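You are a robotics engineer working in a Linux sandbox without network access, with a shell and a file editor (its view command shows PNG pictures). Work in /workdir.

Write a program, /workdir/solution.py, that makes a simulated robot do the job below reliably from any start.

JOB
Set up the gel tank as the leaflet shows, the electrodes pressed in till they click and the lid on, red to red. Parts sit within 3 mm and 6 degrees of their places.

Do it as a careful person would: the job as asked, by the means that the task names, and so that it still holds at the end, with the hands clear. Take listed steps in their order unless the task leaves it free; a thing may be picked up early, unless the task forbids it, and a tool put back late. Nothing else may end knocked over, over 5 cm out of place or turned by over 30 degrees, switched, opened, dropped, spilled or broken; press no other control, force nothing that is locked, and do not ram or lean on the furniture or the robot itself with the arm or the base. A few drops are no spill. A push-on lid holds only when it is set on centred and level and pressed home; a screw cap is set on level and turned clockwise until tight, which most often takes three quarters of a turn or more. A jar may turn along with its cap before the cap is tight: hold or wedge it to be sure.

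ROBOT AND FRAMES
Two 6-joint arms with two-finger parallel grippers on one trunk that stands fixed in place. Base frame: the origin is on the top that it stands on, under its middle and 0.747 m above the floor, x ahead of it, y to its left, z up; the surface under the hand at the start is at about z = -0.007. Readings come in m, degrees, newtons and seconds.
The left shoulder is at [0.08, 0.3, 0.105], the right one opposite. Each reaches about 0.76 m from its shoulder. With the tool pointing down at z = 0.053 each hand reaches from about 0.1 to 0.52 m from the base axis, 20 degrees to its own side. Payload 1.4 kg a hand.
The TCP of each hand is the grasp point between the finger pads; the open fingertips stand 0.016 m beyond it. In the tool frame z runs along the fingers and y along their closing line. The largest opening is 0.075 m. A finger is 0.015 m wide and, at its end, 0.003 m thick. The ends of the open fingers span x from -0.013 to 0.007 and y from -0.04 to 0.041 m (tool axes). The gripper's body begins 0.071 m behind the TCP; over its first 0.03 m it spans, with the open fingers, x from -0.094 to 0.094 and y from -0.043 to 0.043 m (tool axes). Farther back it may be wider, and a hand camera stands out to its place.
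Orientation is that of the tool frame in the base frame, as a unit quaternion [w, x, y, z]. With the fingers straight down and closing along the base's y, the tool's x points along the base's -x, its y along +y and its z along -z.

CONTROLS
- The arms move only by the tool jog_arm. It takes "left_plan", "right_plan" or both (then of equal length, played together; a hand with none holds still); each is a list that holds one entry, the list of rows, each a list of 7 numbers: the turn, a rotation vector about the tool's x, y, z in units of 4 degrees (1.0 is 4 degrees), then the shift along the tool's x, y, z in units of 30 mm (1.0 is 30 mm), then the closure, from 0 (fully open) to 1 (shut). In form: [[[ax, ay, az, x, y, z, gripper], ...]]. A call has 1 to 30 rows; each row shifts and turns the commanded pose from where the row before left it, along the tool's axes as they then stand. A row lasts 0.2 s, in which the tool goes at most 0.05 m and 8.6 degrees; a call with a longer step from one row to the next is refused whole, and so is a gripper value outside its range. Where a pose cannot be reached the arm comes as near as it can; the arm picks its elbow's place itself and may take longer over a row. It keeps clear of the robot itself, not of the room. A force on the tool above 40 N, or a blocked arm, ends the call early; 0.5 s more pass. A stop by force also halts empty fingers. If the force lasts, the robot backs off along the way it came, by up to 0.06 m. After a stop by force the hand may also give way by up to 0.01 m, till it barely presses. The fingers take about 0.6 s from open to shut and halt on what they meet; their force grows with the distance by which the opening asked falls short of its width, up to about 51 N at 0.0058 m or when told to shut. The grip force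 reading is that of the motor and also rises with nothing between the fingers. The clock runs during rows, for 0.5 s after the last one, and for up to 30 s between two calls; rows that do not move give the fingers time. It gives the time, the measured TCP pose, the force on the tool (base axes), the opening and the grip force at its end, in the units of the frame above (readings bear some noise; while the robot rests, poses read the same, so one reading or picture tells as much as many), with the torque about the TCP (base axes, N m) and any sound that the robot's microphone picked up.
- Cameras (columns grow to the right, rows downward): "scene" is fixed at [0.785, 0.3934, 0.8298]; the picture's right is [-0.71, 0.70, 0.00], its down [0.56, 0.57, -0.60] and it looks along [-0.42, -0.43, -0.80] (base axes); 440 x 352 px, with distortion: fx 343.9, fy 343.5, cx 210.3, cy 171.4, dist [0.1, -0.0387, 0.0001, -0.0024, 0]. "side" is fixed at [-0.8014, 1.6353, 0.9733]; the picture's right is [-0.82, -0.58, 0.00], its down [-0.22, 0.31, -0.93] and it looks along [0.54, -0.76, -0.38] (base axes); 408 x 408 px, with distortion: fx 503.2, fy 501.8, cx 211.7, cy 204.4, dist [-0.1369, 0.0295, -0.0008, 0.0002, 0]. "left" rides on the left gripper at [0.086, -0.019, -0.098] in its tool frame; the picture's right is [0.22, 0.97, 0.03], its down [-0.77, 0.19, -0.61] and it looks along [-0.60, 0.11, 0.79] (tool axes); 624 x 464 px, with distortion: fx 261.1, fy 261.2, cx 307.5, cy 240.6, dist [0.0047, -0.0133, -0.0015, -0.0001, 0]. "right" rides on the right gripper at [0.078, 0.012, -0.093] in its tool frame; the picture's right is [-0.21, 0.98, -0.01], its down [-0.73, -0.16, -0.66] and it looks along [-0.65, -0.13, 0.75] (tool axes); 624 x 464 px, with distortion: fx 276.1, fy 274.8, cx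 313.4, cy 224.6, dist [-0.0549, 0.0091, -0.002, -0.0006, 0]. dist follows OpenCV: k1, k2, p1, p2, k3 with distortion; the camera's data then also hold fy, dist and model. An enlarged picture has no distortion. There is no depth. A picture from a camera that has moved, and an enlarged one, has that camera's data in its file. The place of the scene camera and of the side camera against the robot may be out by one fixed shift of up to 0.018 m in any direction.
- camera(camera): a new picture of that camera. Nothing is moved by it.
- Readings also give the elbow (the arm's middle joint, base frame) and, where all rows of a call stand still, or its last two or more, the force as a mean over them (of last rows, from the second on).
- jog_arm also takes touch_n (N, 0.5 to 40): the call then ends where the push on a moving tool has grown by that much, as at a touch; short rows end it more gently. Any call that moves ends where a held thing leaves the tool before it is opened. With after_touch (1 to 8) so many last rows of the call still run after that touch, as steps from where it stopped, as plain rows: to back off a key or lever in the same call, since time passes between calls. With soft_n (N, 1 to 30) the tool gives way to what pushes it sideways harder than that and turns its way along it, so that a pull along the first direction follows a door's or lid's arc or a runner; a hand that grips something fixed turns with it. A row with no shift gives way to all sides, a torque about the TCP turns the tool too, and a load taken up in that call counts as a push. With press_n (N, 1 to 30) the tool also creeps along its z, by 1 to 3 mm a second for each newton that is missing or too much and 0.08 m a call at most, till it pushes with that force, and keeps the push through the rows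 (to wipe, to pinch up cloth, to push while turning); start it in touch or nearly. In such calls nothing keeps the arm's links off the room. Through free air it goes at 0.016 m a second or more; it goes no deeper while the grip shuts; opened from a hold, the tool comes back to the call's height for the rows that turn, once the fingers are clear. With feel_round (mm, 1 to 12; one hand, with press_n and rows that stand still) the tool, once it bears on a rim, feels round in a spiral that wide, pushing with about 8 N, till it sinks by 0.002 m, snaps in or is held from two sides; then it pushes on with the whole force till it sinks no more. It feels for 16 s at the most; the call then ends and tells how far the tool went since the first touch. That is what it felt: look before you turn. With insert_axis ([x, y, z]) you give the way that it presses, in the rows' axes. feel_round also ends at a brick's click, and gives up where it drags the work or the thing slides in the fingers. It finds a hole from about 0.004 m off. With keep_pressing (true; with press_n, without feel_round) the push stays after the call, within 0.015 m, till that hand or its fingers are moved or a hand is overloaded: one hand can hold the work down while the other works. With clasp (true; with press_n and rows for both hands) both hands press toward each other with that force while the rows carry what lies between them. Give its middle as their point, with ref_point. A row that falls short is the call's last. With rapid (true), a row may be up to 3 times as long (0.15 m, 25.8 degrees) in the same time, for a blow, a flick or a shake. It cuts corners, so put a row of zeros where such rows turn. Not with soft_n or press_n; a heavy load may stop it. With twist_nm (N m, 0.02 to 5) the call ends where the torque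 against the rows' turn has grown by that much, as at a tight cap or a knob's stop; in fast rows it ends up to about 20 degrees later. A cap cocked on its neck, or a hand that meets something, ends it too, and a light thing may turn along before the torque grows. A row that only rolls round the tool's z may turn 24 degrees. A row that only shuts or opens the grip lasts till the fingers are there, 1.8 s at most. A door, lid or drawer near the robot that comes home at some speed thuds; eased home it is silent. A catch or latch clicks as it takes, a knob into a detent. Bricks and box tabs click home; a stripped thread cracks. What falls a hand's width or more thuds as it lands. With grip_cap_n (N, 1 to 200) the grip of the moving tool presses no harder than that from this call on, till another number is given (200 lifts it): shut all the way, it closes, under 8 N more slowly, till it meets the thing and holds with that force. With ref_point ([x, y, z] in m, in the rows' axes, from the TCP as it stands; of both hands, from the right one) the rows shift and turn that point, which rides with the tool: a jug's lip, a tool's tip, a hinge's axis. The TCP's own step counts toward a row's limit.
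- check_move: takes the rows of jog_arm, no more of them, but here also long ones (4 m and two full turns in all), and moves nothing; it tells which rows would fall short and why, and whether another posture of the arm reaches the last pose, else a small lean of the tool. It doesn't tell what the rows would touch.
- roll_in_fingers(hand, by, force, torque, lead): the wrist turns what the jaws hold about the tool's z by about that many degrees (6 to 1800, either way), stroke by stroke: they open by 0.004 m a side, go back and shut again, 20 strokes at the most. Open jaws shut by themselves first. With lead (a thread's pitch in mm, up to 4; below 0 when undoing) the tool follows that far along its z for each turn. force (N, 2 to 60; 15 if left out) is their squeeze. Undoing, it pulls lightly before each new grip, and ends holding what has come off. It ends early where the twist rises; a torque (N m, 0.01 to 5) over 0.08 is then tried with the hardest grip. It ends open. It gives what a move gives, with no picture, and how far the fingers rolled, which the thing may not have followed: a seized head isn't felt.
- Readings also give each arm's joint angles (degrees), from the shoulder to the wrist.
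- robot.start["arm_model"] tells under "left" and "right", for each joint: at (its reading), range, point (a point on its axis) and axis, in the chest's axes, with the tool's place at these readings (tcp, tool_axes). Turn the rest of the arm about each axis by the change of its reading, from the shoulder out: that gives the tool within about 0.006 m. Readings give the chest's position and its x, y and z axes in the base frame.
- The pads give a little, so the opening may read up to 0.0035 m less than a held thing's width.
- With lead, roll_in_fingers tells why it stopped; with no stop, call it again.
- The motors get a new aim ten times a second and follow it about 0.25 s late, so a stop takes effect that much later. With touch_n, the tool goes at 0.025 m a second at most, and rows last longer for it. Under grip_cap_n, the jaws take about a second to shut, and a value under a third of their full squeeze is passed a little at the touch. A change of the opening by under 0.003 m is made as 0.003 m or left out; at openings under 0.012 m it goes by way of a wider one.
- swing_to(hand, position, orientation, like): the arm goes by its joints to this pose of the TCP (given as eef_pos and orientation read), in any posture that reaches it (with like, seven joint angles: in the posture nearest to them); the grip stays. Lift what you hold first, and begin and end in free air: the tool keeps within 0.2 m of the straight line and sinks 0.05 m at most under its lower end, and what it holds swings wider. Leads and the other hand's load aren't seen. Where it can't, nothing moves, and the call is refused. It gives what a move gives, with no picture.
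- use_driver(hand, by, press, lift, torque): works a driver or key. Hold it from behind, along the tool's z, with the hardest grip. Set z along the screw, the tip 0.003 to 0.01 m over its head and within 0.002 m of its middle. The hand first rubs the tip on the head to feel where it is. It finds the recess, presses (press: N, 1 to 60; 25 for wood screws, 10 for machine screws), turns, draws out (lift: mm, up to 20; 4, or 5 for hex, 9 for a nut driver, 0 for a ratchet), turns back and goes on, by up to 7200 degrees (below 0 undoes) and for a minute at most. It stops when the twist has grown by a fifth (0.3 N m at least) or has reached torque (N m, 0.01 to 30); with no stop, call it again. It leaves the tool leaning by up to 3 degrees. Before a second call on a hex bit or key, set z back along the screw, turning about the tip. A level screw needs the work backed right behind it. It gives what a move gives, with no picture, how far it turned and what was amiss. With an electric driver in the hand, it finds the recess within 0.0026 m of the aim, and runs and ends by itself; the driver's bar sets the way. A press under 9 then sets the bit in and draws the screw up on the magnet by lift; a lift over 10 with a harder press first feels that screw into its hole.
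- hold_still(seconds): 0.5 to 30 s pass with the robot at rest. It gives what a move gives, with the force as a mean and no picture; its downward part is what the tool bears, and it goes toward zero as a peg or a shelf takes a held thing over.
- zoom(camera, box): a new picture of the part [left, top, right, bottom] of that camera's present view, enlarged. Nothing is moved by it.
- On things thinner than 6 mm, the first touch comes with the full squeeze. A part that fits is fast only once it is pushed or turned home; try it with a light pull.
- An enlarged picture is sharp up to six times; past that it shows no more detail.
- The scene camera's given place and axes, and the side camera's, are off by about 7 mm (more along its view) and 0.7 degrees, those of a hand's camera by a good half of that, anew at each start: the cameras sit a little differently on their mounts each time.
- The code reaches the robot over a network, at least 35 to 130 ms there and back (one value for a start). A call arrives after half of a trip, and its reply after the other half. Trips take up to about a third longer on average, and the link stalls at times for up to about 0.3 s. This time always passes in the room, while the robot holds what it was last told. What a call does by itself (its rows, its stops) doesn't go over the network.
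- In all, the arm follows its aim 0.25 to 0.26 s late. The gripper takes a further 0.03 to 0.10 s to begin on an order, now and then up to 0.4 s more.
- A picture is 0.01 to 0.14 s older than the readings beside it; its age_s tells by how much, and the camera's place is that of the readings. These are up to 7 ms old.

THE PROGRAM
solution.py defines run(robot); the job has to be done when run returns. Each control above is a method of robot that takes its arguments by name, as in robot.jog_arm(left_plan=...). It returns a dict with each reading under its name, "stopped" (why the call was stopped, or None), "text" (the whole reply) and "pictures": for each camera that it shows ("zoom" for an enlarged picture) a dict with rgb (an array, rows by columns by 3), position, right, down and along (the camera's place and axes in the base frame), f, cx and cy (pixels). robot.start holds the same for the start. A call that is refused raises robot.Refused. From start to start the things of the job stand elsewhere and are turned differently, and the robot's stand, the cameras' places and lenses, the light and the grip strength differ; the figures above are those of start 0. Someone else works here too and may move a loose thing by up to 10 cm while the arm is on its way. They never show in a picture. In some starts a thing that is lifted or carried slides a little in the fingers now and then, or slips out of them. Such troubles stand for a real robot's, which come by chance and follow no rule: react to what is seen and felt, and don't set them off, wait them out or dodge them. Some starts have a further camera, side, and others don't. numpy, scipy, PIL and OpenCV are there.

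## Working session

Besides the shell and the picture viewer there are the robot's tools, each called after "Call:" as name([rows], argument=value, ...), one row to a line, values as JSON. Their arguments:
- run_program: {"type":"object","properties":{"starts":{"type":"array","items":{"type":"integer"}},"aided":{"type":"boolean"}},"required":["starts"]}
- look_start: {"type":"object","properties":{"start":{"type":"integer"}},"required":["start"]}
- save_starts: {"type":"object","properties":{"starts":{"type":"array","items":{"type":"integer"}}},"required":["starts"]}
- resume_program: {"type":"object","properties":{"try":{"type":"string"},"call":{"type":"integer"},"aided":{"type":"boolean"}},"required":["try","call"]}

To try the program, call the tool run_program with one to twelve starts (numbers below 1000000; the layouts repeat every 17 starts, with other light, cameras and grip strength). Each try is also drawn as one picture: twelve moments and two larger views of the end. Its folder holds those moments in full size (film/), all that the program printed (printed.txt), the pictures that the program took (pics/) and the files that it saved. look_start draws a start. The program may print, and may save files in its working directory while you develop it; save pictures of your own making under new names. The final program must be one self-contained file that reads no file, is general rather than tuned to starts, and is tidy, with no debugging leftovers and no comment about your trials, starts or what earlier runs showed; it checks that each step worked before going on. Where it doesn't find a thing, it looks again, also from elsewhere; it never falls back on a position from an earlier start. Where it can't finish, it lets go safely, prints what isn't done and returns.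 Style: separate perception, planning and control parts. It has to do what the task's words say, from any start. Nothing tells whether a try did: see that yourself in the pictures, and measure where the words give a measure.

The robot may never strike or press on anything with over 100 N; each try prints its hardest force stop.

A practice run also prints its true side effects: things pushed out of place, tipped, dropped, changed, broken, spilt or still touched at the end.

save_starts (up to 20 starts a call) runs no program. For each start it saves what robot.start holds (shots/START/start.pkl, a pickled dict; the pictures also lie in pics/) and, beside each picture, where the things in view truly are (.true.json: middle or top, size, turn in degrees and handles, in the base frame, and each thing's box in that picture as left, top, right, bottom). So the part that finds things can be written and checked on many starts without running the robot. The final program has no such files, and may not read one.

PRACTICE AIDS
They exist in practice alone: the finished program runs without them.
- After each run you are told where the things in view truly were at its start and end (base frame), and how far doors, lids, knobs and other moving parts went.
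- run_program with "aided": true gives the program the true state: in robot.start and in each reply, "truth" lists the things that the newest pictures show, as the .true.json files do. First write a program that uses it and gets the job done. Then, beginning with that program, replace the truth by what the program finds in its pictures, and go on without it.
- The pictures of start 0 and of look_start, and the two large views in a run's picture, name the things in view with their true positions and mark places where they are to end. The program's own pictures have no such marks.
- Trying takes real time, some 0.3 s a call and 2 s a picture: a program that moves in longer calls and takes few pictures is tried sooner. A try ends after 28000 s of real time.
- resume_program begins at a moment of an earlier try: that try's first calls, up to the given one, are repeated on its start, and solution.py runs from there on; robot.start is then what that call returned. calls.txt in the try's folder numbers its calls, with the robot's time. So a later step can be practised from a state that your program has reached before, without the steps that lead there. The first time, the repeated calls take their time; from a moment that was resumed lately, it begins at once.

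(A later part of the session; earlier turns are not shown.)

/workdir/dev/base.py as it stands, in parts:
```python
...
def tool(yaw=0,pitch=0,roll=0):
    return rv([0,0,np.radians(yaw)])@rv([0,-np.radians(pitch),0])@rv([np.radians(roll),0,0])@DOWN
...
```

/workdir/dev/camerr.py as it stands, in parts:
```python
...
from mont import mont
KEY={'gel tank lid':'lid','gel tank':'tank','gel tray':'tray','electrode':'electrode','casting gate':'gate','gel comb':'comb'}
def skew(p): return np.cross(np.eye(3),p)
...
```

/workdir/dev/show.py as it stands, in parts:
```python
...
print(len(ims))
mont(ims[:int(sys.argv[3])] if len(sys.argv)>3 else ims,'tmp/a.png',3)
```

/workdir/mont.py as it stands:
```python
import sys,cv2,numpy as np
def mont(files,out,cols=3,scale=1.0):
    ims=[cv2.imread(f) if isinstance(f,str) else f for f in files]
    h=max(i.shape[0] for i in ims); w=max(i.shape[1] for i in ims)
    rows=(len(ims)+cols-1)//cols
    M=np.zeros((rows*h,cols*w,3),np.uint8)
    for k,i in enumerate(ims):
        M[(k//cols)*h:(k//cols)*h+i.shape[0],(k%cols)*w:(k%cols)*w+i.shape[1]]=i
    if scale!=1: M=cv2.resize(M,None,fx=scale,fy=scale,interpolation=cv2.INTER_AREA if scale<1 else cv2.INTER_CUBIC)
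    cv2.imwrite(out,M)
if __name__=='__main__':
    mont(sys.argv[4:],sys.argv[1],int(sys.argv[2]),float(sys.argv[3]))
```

```bash
mkdir -p /workdir/src && cd /workdir && export OMP_NUM_THREADS=1 && cat > src/a_geometry.py <<'EOF'
"""Sets up the gel tank as its leaflet shows: electrodes, tray, gates, combs and lid.

Perception fits solid models of the kit to the hand cameras' pictures and keeps one belief about
where the parts are and how the arms' readings err. Planning picks an arm, a grip and a way for
each part. Control carries that out, looks at the result and tries again where it has to.

Poses are 4 x 4 matrices. Units are metres and radians, but the models are drawn in millimetres.
"""
import itertools
from dataclasses import dataclass, field
from functools import cached_property, lru_cache

import cv2
import numpy as np
from numpy.linalg import inv, norm
from scipy.linalg import block_diag
from scipy.spatial import ConvexHull, cKDTree
from scipy.spatial.transform import Rotation

# ==================================================================================================
# Geometry
# ==================================================================================================

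MM = 1e-3
DEG = np.pi / 180
X, Y, Z = np.eye(3)
BOTH = (-1, 1)
SIDES = ("left", "right")


def rot(vector):
    return cv2.Rodrigues(np.asarray(vector, float))[0]


def rotvec(rotation):
    return Rotation.from_matrix(rotation).as_rotvec()


def pose(rotation=np.eye(3), position=(0, 0, 0)):
    matrix = np.eye(4)
    matrix[:3, :3], matrix[:3, 3] = rotation, position
    return matrix


def shift(vector):
    return pose(position=vector)


def turn(vector):
    return pose(rot(vector))


def twist(step):
    """The pose made of a shift (first three numbers) and a rotation vector (last three)."""
    return pose(rot(step[3:]), step[:3])


def between(start, end):
    """The twist that leads from one pose to another, in the axes of the first."""
    step = inv(start) @ end
    return np.r_[step[:3, 3], rotvec(step[:3, :3])]


def apply(matrix, points):
    """Points moved by a pose, or by each of a stack of poses."""
    moved = np.atleast_2d(points) @ matrix[..., :3, :3].swapaxes(-1, -2) + matrix[..., None, :3, 3]
    return moved if np.ndim(points) > 1 else moved[..., 0, :]


def unit(vectors):
    return vectors / np.maximum(norm(vectors, axis=-1, keepdims=True), 1e-12)


def bearing(vectors):
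    return np.arctan2(vectors[..., 1], vectors[..., 0])


def wrapped(angle):
    return (angle + np.pi) % (2 * np.pi) - np.pi


def spread(millimetres, degrees):
    """The covariance of a twist from its standard deviations (one for all axes, or three)."""
    return np.diag(np.r_[np.ones(3) * millimetres * MM, np.ones(3) * degrees * DEG] ** 2)


class Chain:
    """An arm's kinematics: a turret, three joints that pitch, one that yaws and one that rolls."""

    JOINTS = [0, 1, 3, 4, 5, 6]

    def __init__(self, model, chest):
        self.at = np.radians(model["at"])[self.JOINTS]
        self.low, self.high = np.radians(model["range"])[self.JOINTS].T
        self.points = np.array(model["point"])[self.JOINTS] + chest
        self.axes = unit(np.array(model["axis"])[self.JOINTS])
        tool_axes = Rotation.from_matrix(np.transpose(model["tool_axes"])).as_matrix()
        self.home = pose(tool_axes, np.add(model["tcp"], chest))
        self.foot = self.points[0] * [1, 1, 0]
        self.wrist = self.points[5] + self.axes[5] * ((self.points[4] - self.points[5]) @ self.axes[5])
        self.wrist_in_tool = apply(inv(self.home), self.wrist)
        self.plane = np.cross(self.axes[1], Z) + 1j * Z

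    def forward(self, joints):
        result = np.eye(4)
        for point, axis, angle in zip(self.points, self.axes, joints - self.at):
            rotation = rot(axis * angle)
            result = result @ pose(rotation, point - rotation @ point)
        return result @ self.home

    def inverse(self, tool):
        """Joint angles for a pose. Places in the arm's own plane are written as complex numbers."""
        _, across, _, _, yaw_axis, roll_axis = self.axes
        wrist = apply(tool, self.wrist_in_tool) - self.foot
        turret = wrapped(bearing(wrist) - bearing(self.wrist - self.foot))
        rest = rot(-turret * Z) @ tool[:3, :3] @ self.home[:3, :3].T
        pointing = rest @ roll_axis
        yaw = np.arcsin(np.clip(across @ pointing, -1, 1)) - np.arcsin(across @ roll_axis)
        yaw *= np.sign(np.linalg.det([across, yaw_axis, roll_axis]))
        pitch = np.angle((roll_axis @ self.plane) / (pointing @ self.plane))
        upper, lower = np.diff(self.points[1:4], axis=0) @ self.plane
        end = (rot(-turret * Z) @ wrist + self.foot - self.points[1]) @ self.plane
        end -= np.exp(-1j * pitch) * ((self.wrist - self.points[3]) @ self.plane)
        cosine = (abs(end) ** 2 - abs(upper) ** 2 - abs(lower) ** 2) / (2 * abs(upper * lower))
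        elbow = np.arccos(np.clip(cosine, -1, 1)) - np.angle(upper / lower)
        shoulder = np.angle((upper + lower * np.exp(-1j * elbow)) / end)
        roll = rotvec((rot(pitch * across) @ rot(yaw * yaw_axis)).T @ rest) @ roll_axis
        joints = self.at + [turret, shoulder, elbow, pitch - shoulder - elbow, yaw, roll]
        return wrapped(joints)

    def margin(self, joints):
        """How far the joints are from their limits, and the elbow from being nearly straight."""
        upper, lower = np.diff(self.points[1:4], axis=0) @ self.plane
        bend = np.angle(upper / lower) + joints[2] - self.at[2]
        return min(*(joints - self.low), *(self.high - joints), (bend - 18 * DEG) / 2)
EOF
cat > tmp/t.py <<'EOF'
exec(open('src/a_geometry.py').read())
import pickle,time
np.set_printoptions(suppress=True,linewidth=200)
for s in range(17):
    S=pickle.load(open(f'shots/{s}/start.pkl','rb'))
    for side in SIDES:
        C=Chain(S['arm_model'][side],np.array(S['chest position'])); E=[]
        t=time.time()
        for k in range(100):
            q=np.radians([0,25,72,60,90,0]+np.random.uniform(-1,1,6)*[80,30,40,25,30,115]); T=C.forward(q); E.append(between(T,C.forward(C.inverse(T))))
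        if side=='right': print(s,(np.abs(E).max(0)*1e3).round(2),round(time.time()-t,3),S['right_joint angles'],S['right_eef_pos'],S['left_eef_pos'])
EOF
python3 tmp/t.py
```

```text
0 [0.01 0.01 0.01 0.01 0.01 0.  ] 0.03 [0.4, 25.9, 0.0, 72.0, 83.1, 89.7, 0.4] [0.3983, -0.2964, 0.1289] [0.3964, 0.2969, 0.1305]
1 [0.01 0.01 0.01 0.05 0.05 0.  ] 0.031 [-62.0, 21.3, 0.0, 79.9, 78.1, 90.4, -61.8] [0.1889, -0.6279, 0.1218] [0.3967, 0.2964, 0.1173]
2 [0.01 0.01 0.02 0.   0.   0.  ] 0.032 [-62.0, 21.3, 0.0, 79.8, 78.3, 90.6, -61.9] [0.1883, -0.628, 0.1223] [0.3958, 0.2969, 0.1179]
3 [0.02 0.01 0.01 0.01 0.01 0.  ] 0.031 [-62.0, 21.1, 0.0, 79.9, 77.9, 90.7, -61.9] [0.1886, -0.6289, 0.1235] [0.3965, 0.2965, 0.1104]
4 [0.01 0.01 0.02 0.   0.   0.  ] 0.031 [0.4, 26.0, 0.0, 73.6, 82.1, 89.8, 0.5] [0.396, -0.2969, 0.1222] [0.3965, 0.2965, 0.1169]
5 [0.04 0.02 0.03 0.01 0.01 0.  ] 0.03 [0.4, 25.1, 0.0, 73.8, 81.6, 89.6, 0.2] [0.3974, -0.2958, 0.1257] [0.3955, 0.2967, 0.112]
6 [0.05 0.05 0.06 0.03 0.03 0.  ] 0.03 [-58.8, 1.5, 0.0, 103.4, 74.7, 90.6, -58.7] [0.1601, -0.541, 0.124] [0.3968, 0.2965, 0.1186]
7 [0.   0.   0.01 0.01 0.01 0.  ] 0.03 [0.4, 25.9, 0.0, 73.8, 81.7, 89.6, 0.3] [0.397, -0.2962, 0.121] [0.3931, 0.2964, 0.1182]
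8 [0.01 0.01 0.01 0.01 0.01 0.  ] 0.031 [0.4, 26.0, 0.0, 73.7, 82.0, 89.7, 0.4] [0.3961, -0.2964, 0.1214] [0.397, 0.2968, 0.1167]
9 [0.02 0.02 0.04 0.01 0.01 0.  ] 0.031 [0.4, 26.0, 0.0, 73.7, 82.0, 89.7, 0.3] [0.3961, -0.2966, 0.1214] [0.398, 0.2965, 0.1095]
10 [0.   0.   0.01 0.   0.   0.  ] 0.03 [0.4, 25.9, 0.0, 73.8, 81.9, 89.8, 0.4] [0.396, -0.2965, 0.1214] [0.3969, 0.2964, 0.1167]
11 [0.01 0.01 0.02 0.02 0.02 0.  ] 0.031 [-62.0, 21.3, 0.0, 80.1, 77.9, 90.6, -61.8] [0.1888, -0.6281, 0.1209] [0.3965, 0.2963, 0.1165]
12 [0.02 0.02 0.02 0.01 0.01 0.  ] 0.03 [-58.8, 1.5, 0.0, 103.2, 74.8, 90.4, -58.7] [0.1609, -0.5411, 0.1248] [0.3924, 0.2961, 0.121]
13 [0.03 0.03 0.02 0.03 0.03 0.  ] 0.031 [-57.6, 1.8, 0.0, 103.6, 74.1, 90.6, -57.5] [0.1658, -0.5393, 0.1216] [0.3958, 0.2966, 0.1168]
14 [0.01 0.01 0.01 0.02 0.02 0.  ] 0.031 [-62.1, 21.4, 0.0, 79.9, 78.0, 90.7, -61.8] [0.1881, -0.6284, 0.1215] [0.3963, 0.2968, 0.1221]
15 [0.02 0.02 0.05 0.01 0.01 0.  ] 0.03 [0.4, 25.9, 0.0, 73.7, 81.8, 89.7, 0.4] [0.3972, -0.2965, 0.1218] [0.3965, 0.2969, 0.1168]
16 [0.01 0.01 0.01 0.   0.   0.  ] 0.031 [-58.8, 1.5, 0.0, 102.3, 75.5, 90.3, -58.6] [0.1612, -0.5416, 0.128] [0.397, 0.2964, 0.1253]
```

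```bash
cd /workdir && export OMP_NUM_THREADS=1 && cat > dev/truth.py <<'EOF'
import json,glob,numpy as np
def truth(s):
    for k in (s,s%17,s%17+17):
        for f in sorted(glob.glob(f'/workdir/shots/{k}/pics/*.true.json')):
            T=json.load(open(f))['things']
            if len(T)>8: return T
EOF
python3 - <<'EOF'
import sys; sys.path[:0]=['dev','.']
from truth import *
import cv2
from mont import mont
ims=[]
for s in range(17):
    T=truth(s)
    if not T: continue
    im=np.full((300,480,3),255,np.uint8)
    px=lambda p:np.int32(np.c_[(0.6-np.array(p)[...,1])*380,(0.78-np.array(p)[...,0])*380])
    for t in T:
        n=t['name']
        if 'corners' in t: cv2.polylines(im,[px(np.array(t['corners']))],True,(160,160,0),2); cv2.putText(im,'%.2f'%t['top_z'],tuple(px(np.array([t['centre']]))[0]),0,.4,(0,0,0)); continue
        if t['centre'][2]<-.05: continue
        a=np.radians(t['yaw']); R=np.array([[np.cos(a),-np.sin(a)],[np.sin(a),np.cos(a)]])
        P=np.array([[1,1],[1,-1],[-1,-1],[-1,1]])*t['size'][:2]/2@R.T+t['centre'][:2]
        c={'red':(0,0,255),'blue':(255,0,0),'green':(0,160,0),'orange':(0,140,255),'black':(0,0,0)}.get(n.split()[0],(120,120,120))
        cv2.polylines(im,[px(P)],True,c,1,cv2.LINE_AA)
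        if n=='gel tank lid': cv2.circle(im,tuple(px(np.array([R[:,0]*.088+t['centre'][:2]]))[0]),3,(0,0,255),-1)
    for y in(-.3,.3): cv2.circle(im,tuple(px(np.array([[.06,y]]))[0]),int(.5*380),(220,220,220),1); cv2.circle(im,tuple(px(np.array([[.06,y]]))[0]),8,(0,0,0),1)
    cv2.putText(im,str(s),(5,20),0,.6,(0,0,0),2); ims.append(im)
mont(ims,'tmp/a.png',4)
EOF
```

```text
(no output)
```

View /workdir/tmp/a.png

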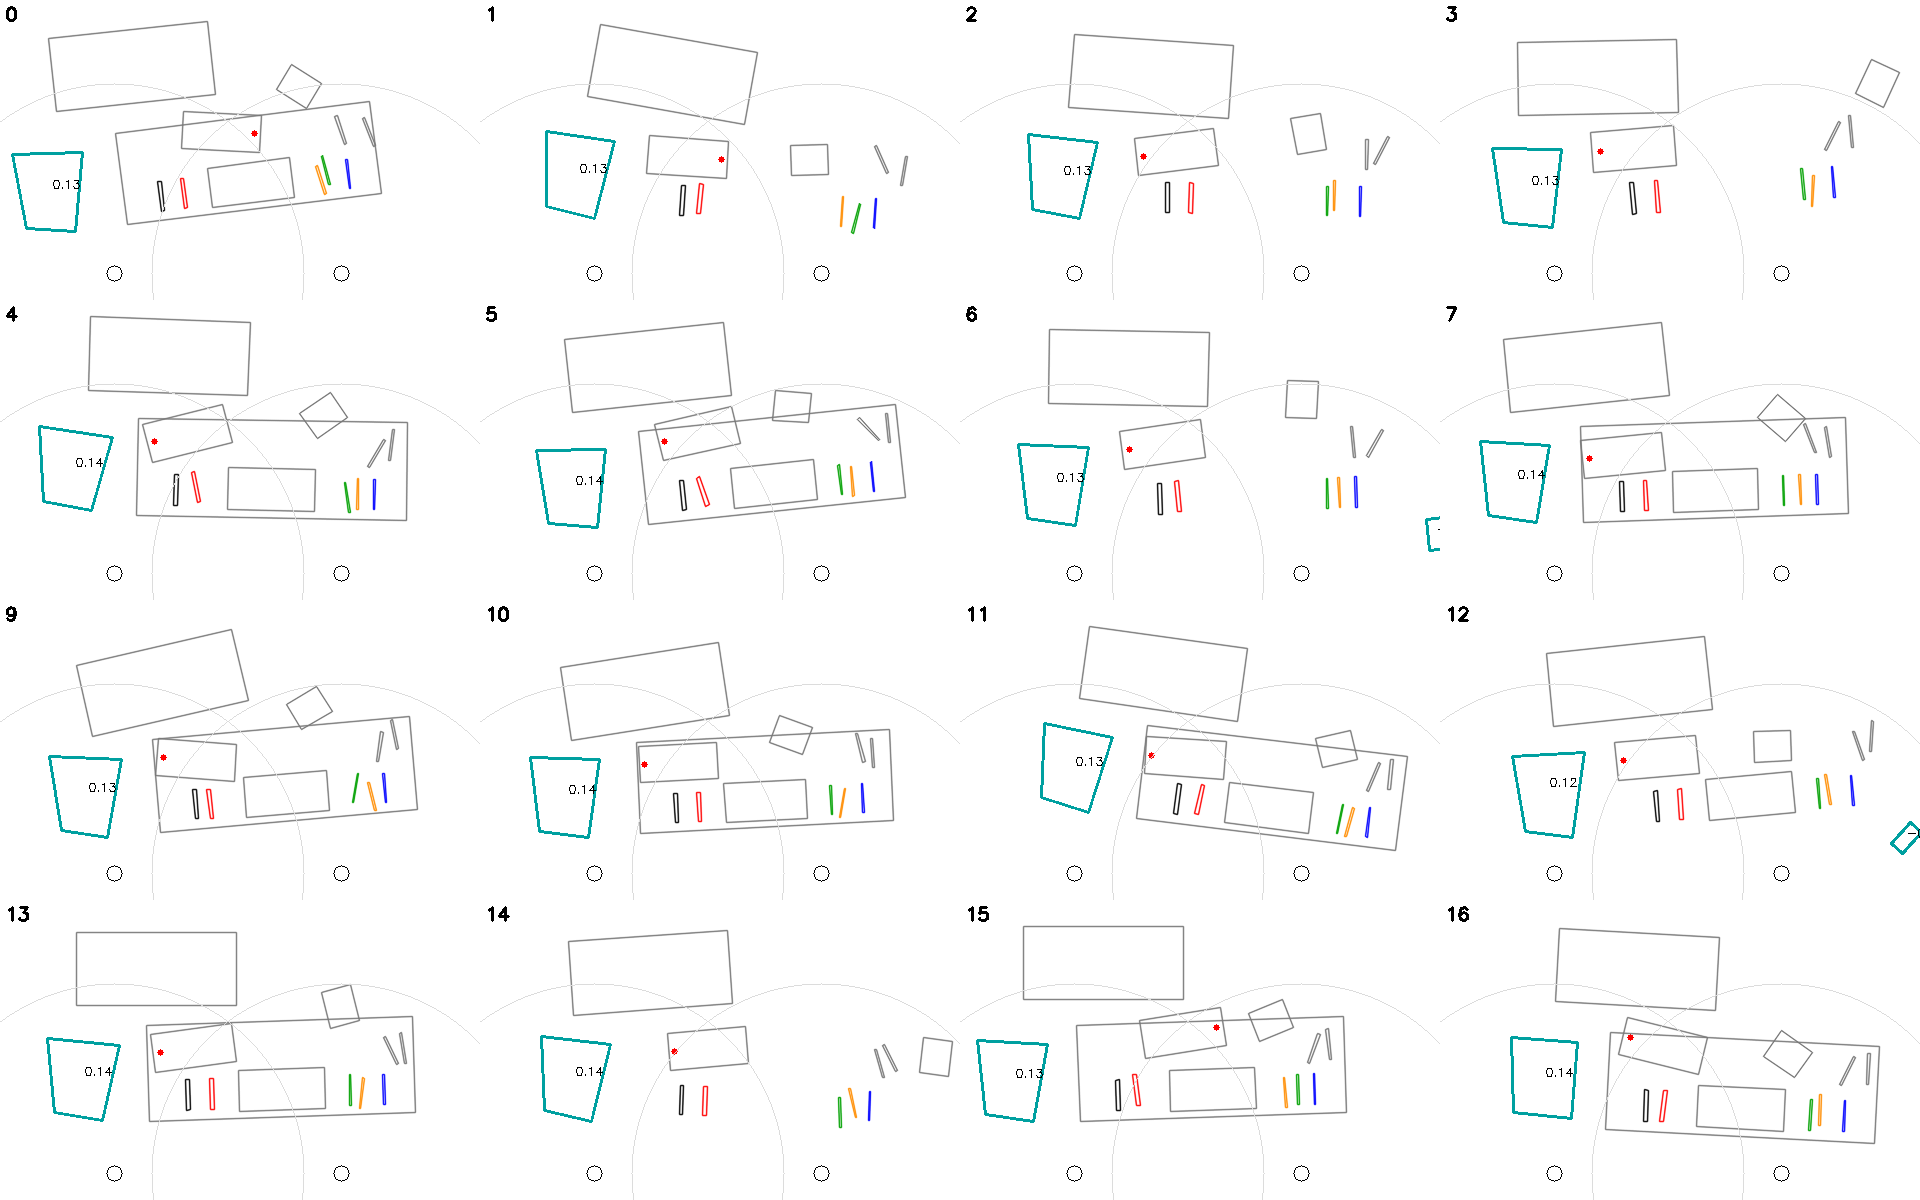

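Call:
save_starts(starts=[25])

```text
shots/25: start.pkl, pics/000_scene.true.json, pics/000_right.true.json, pics/000_left.true.json, pics/000_side.true.json
```

```bash
cd /workdir && export OMP_NUM_THREADS=1 && cat > dev/logger.py <<'EOF'


# ---- development harness ----
import pickle as _pickle, time as _time, traceback as _tb
np.set_printoptions(suppress=True, linewidth=200)
class _Logged:
    def __init__(s, robot): s._r=robot; s.start=robot.start; s.Refused=robot.Refused; s.log=[('start',{},robot.start)]
    def __getattr__(s, name):
        f=getattr(s._r,name)
        def call(**kw):
            r=f(**kw); s.log.append((name,kw,r)); return r
        return call
_run=run
def run(robot):
    global _L
    _L=_Logged(robot); t=_time.process_time()
    try: _run(_L)
    except Exception: print(_tb.format_exc()[-1500:])
    finally:
        for _,_,r in _L.log:
            for p in r.get('pictures',{}).values(): p['rgb']=cv2.imencode('.png',p['rgb'])[1]
        _pickle.dump(_L.log,open('log.pkl','wb'))
        print('calls',len(_L.log),'cpu %.0f'%(_time.process_time()-t))
EOF
cat src/a_geometry.py > solution.py; cat >> solution.py <<'EOF'
def reading(r,s):
    w,x,y,z=r[s+'_orientation']; return pose(Rotation.from_quat([x,y,z,w]).as_matrix(),r[s+'_eef_pos'])
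def run(robot):
    C={s:Chain(robot.start['arm_model'][s],np.array(robot.start['chest position'])) for s in SIDES}
    Q={s:C[s].inverse(reading(robot.start,s)) for s in SIDES}
    def go(s,p,k=.5,pic=True):
        c=C[s]; p=np.array(p); b=bearing(p-c.foot)
        for lean in range(0,60,2):
            T=shift(p)@turn(b*Z)@turn(-lean*DEG*Y)@turn(-(1-k)*b*Z)@turn(np.pi*Y); q=c.inverse(T)
            if c.margin(q)>3*DEG: break
        n=int(max(np.abs(q-Q[s]).max()/(4*DEG),2)); at=c.forward(Q[s]); rows=[]
        for f in np.linspace(0,1,n+1)[1:]:
            T=c.forward(Q[s]+f*(q-Q[s])); d=between(at,T); at=T; rows.append([*(d[3:]/4/DEG),*(d[:3]/.03),0.])
        r=robot.jog_arm(**{s+'_plan':[np.array(rows+[[0.]*7]).tolist()]}); Q[s]=q
        e=np.degrees(c.inverse(reading(r,s))-q)
        if r['stopped'] or np.abs(e).max()>1: print(s,p,lean,e.round(2),r['stopped'])
        if pic: robot.camera(camera=s)
    go('left',(.38,.29,.19),0,False)
    for p in [(.46,-.25),(.33,-.1),(.24,-.14),(.26,-.3),(.38,-.38),(.48,-.45),(.38,-.52),(.25,-.45)]: go('right',(*p,.14))
    for p in [(.34,.12,.17),(.25,.12,.14),(.26,-.05,.14),(.36,.04,.14)]: go('left',p)
    go('left',(.25,.15,.19),1,False)
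    go('left',(.27,.27,.2),1)
EOF
cat dev/logger.py >> solution.py
```

```text
(no output)
```

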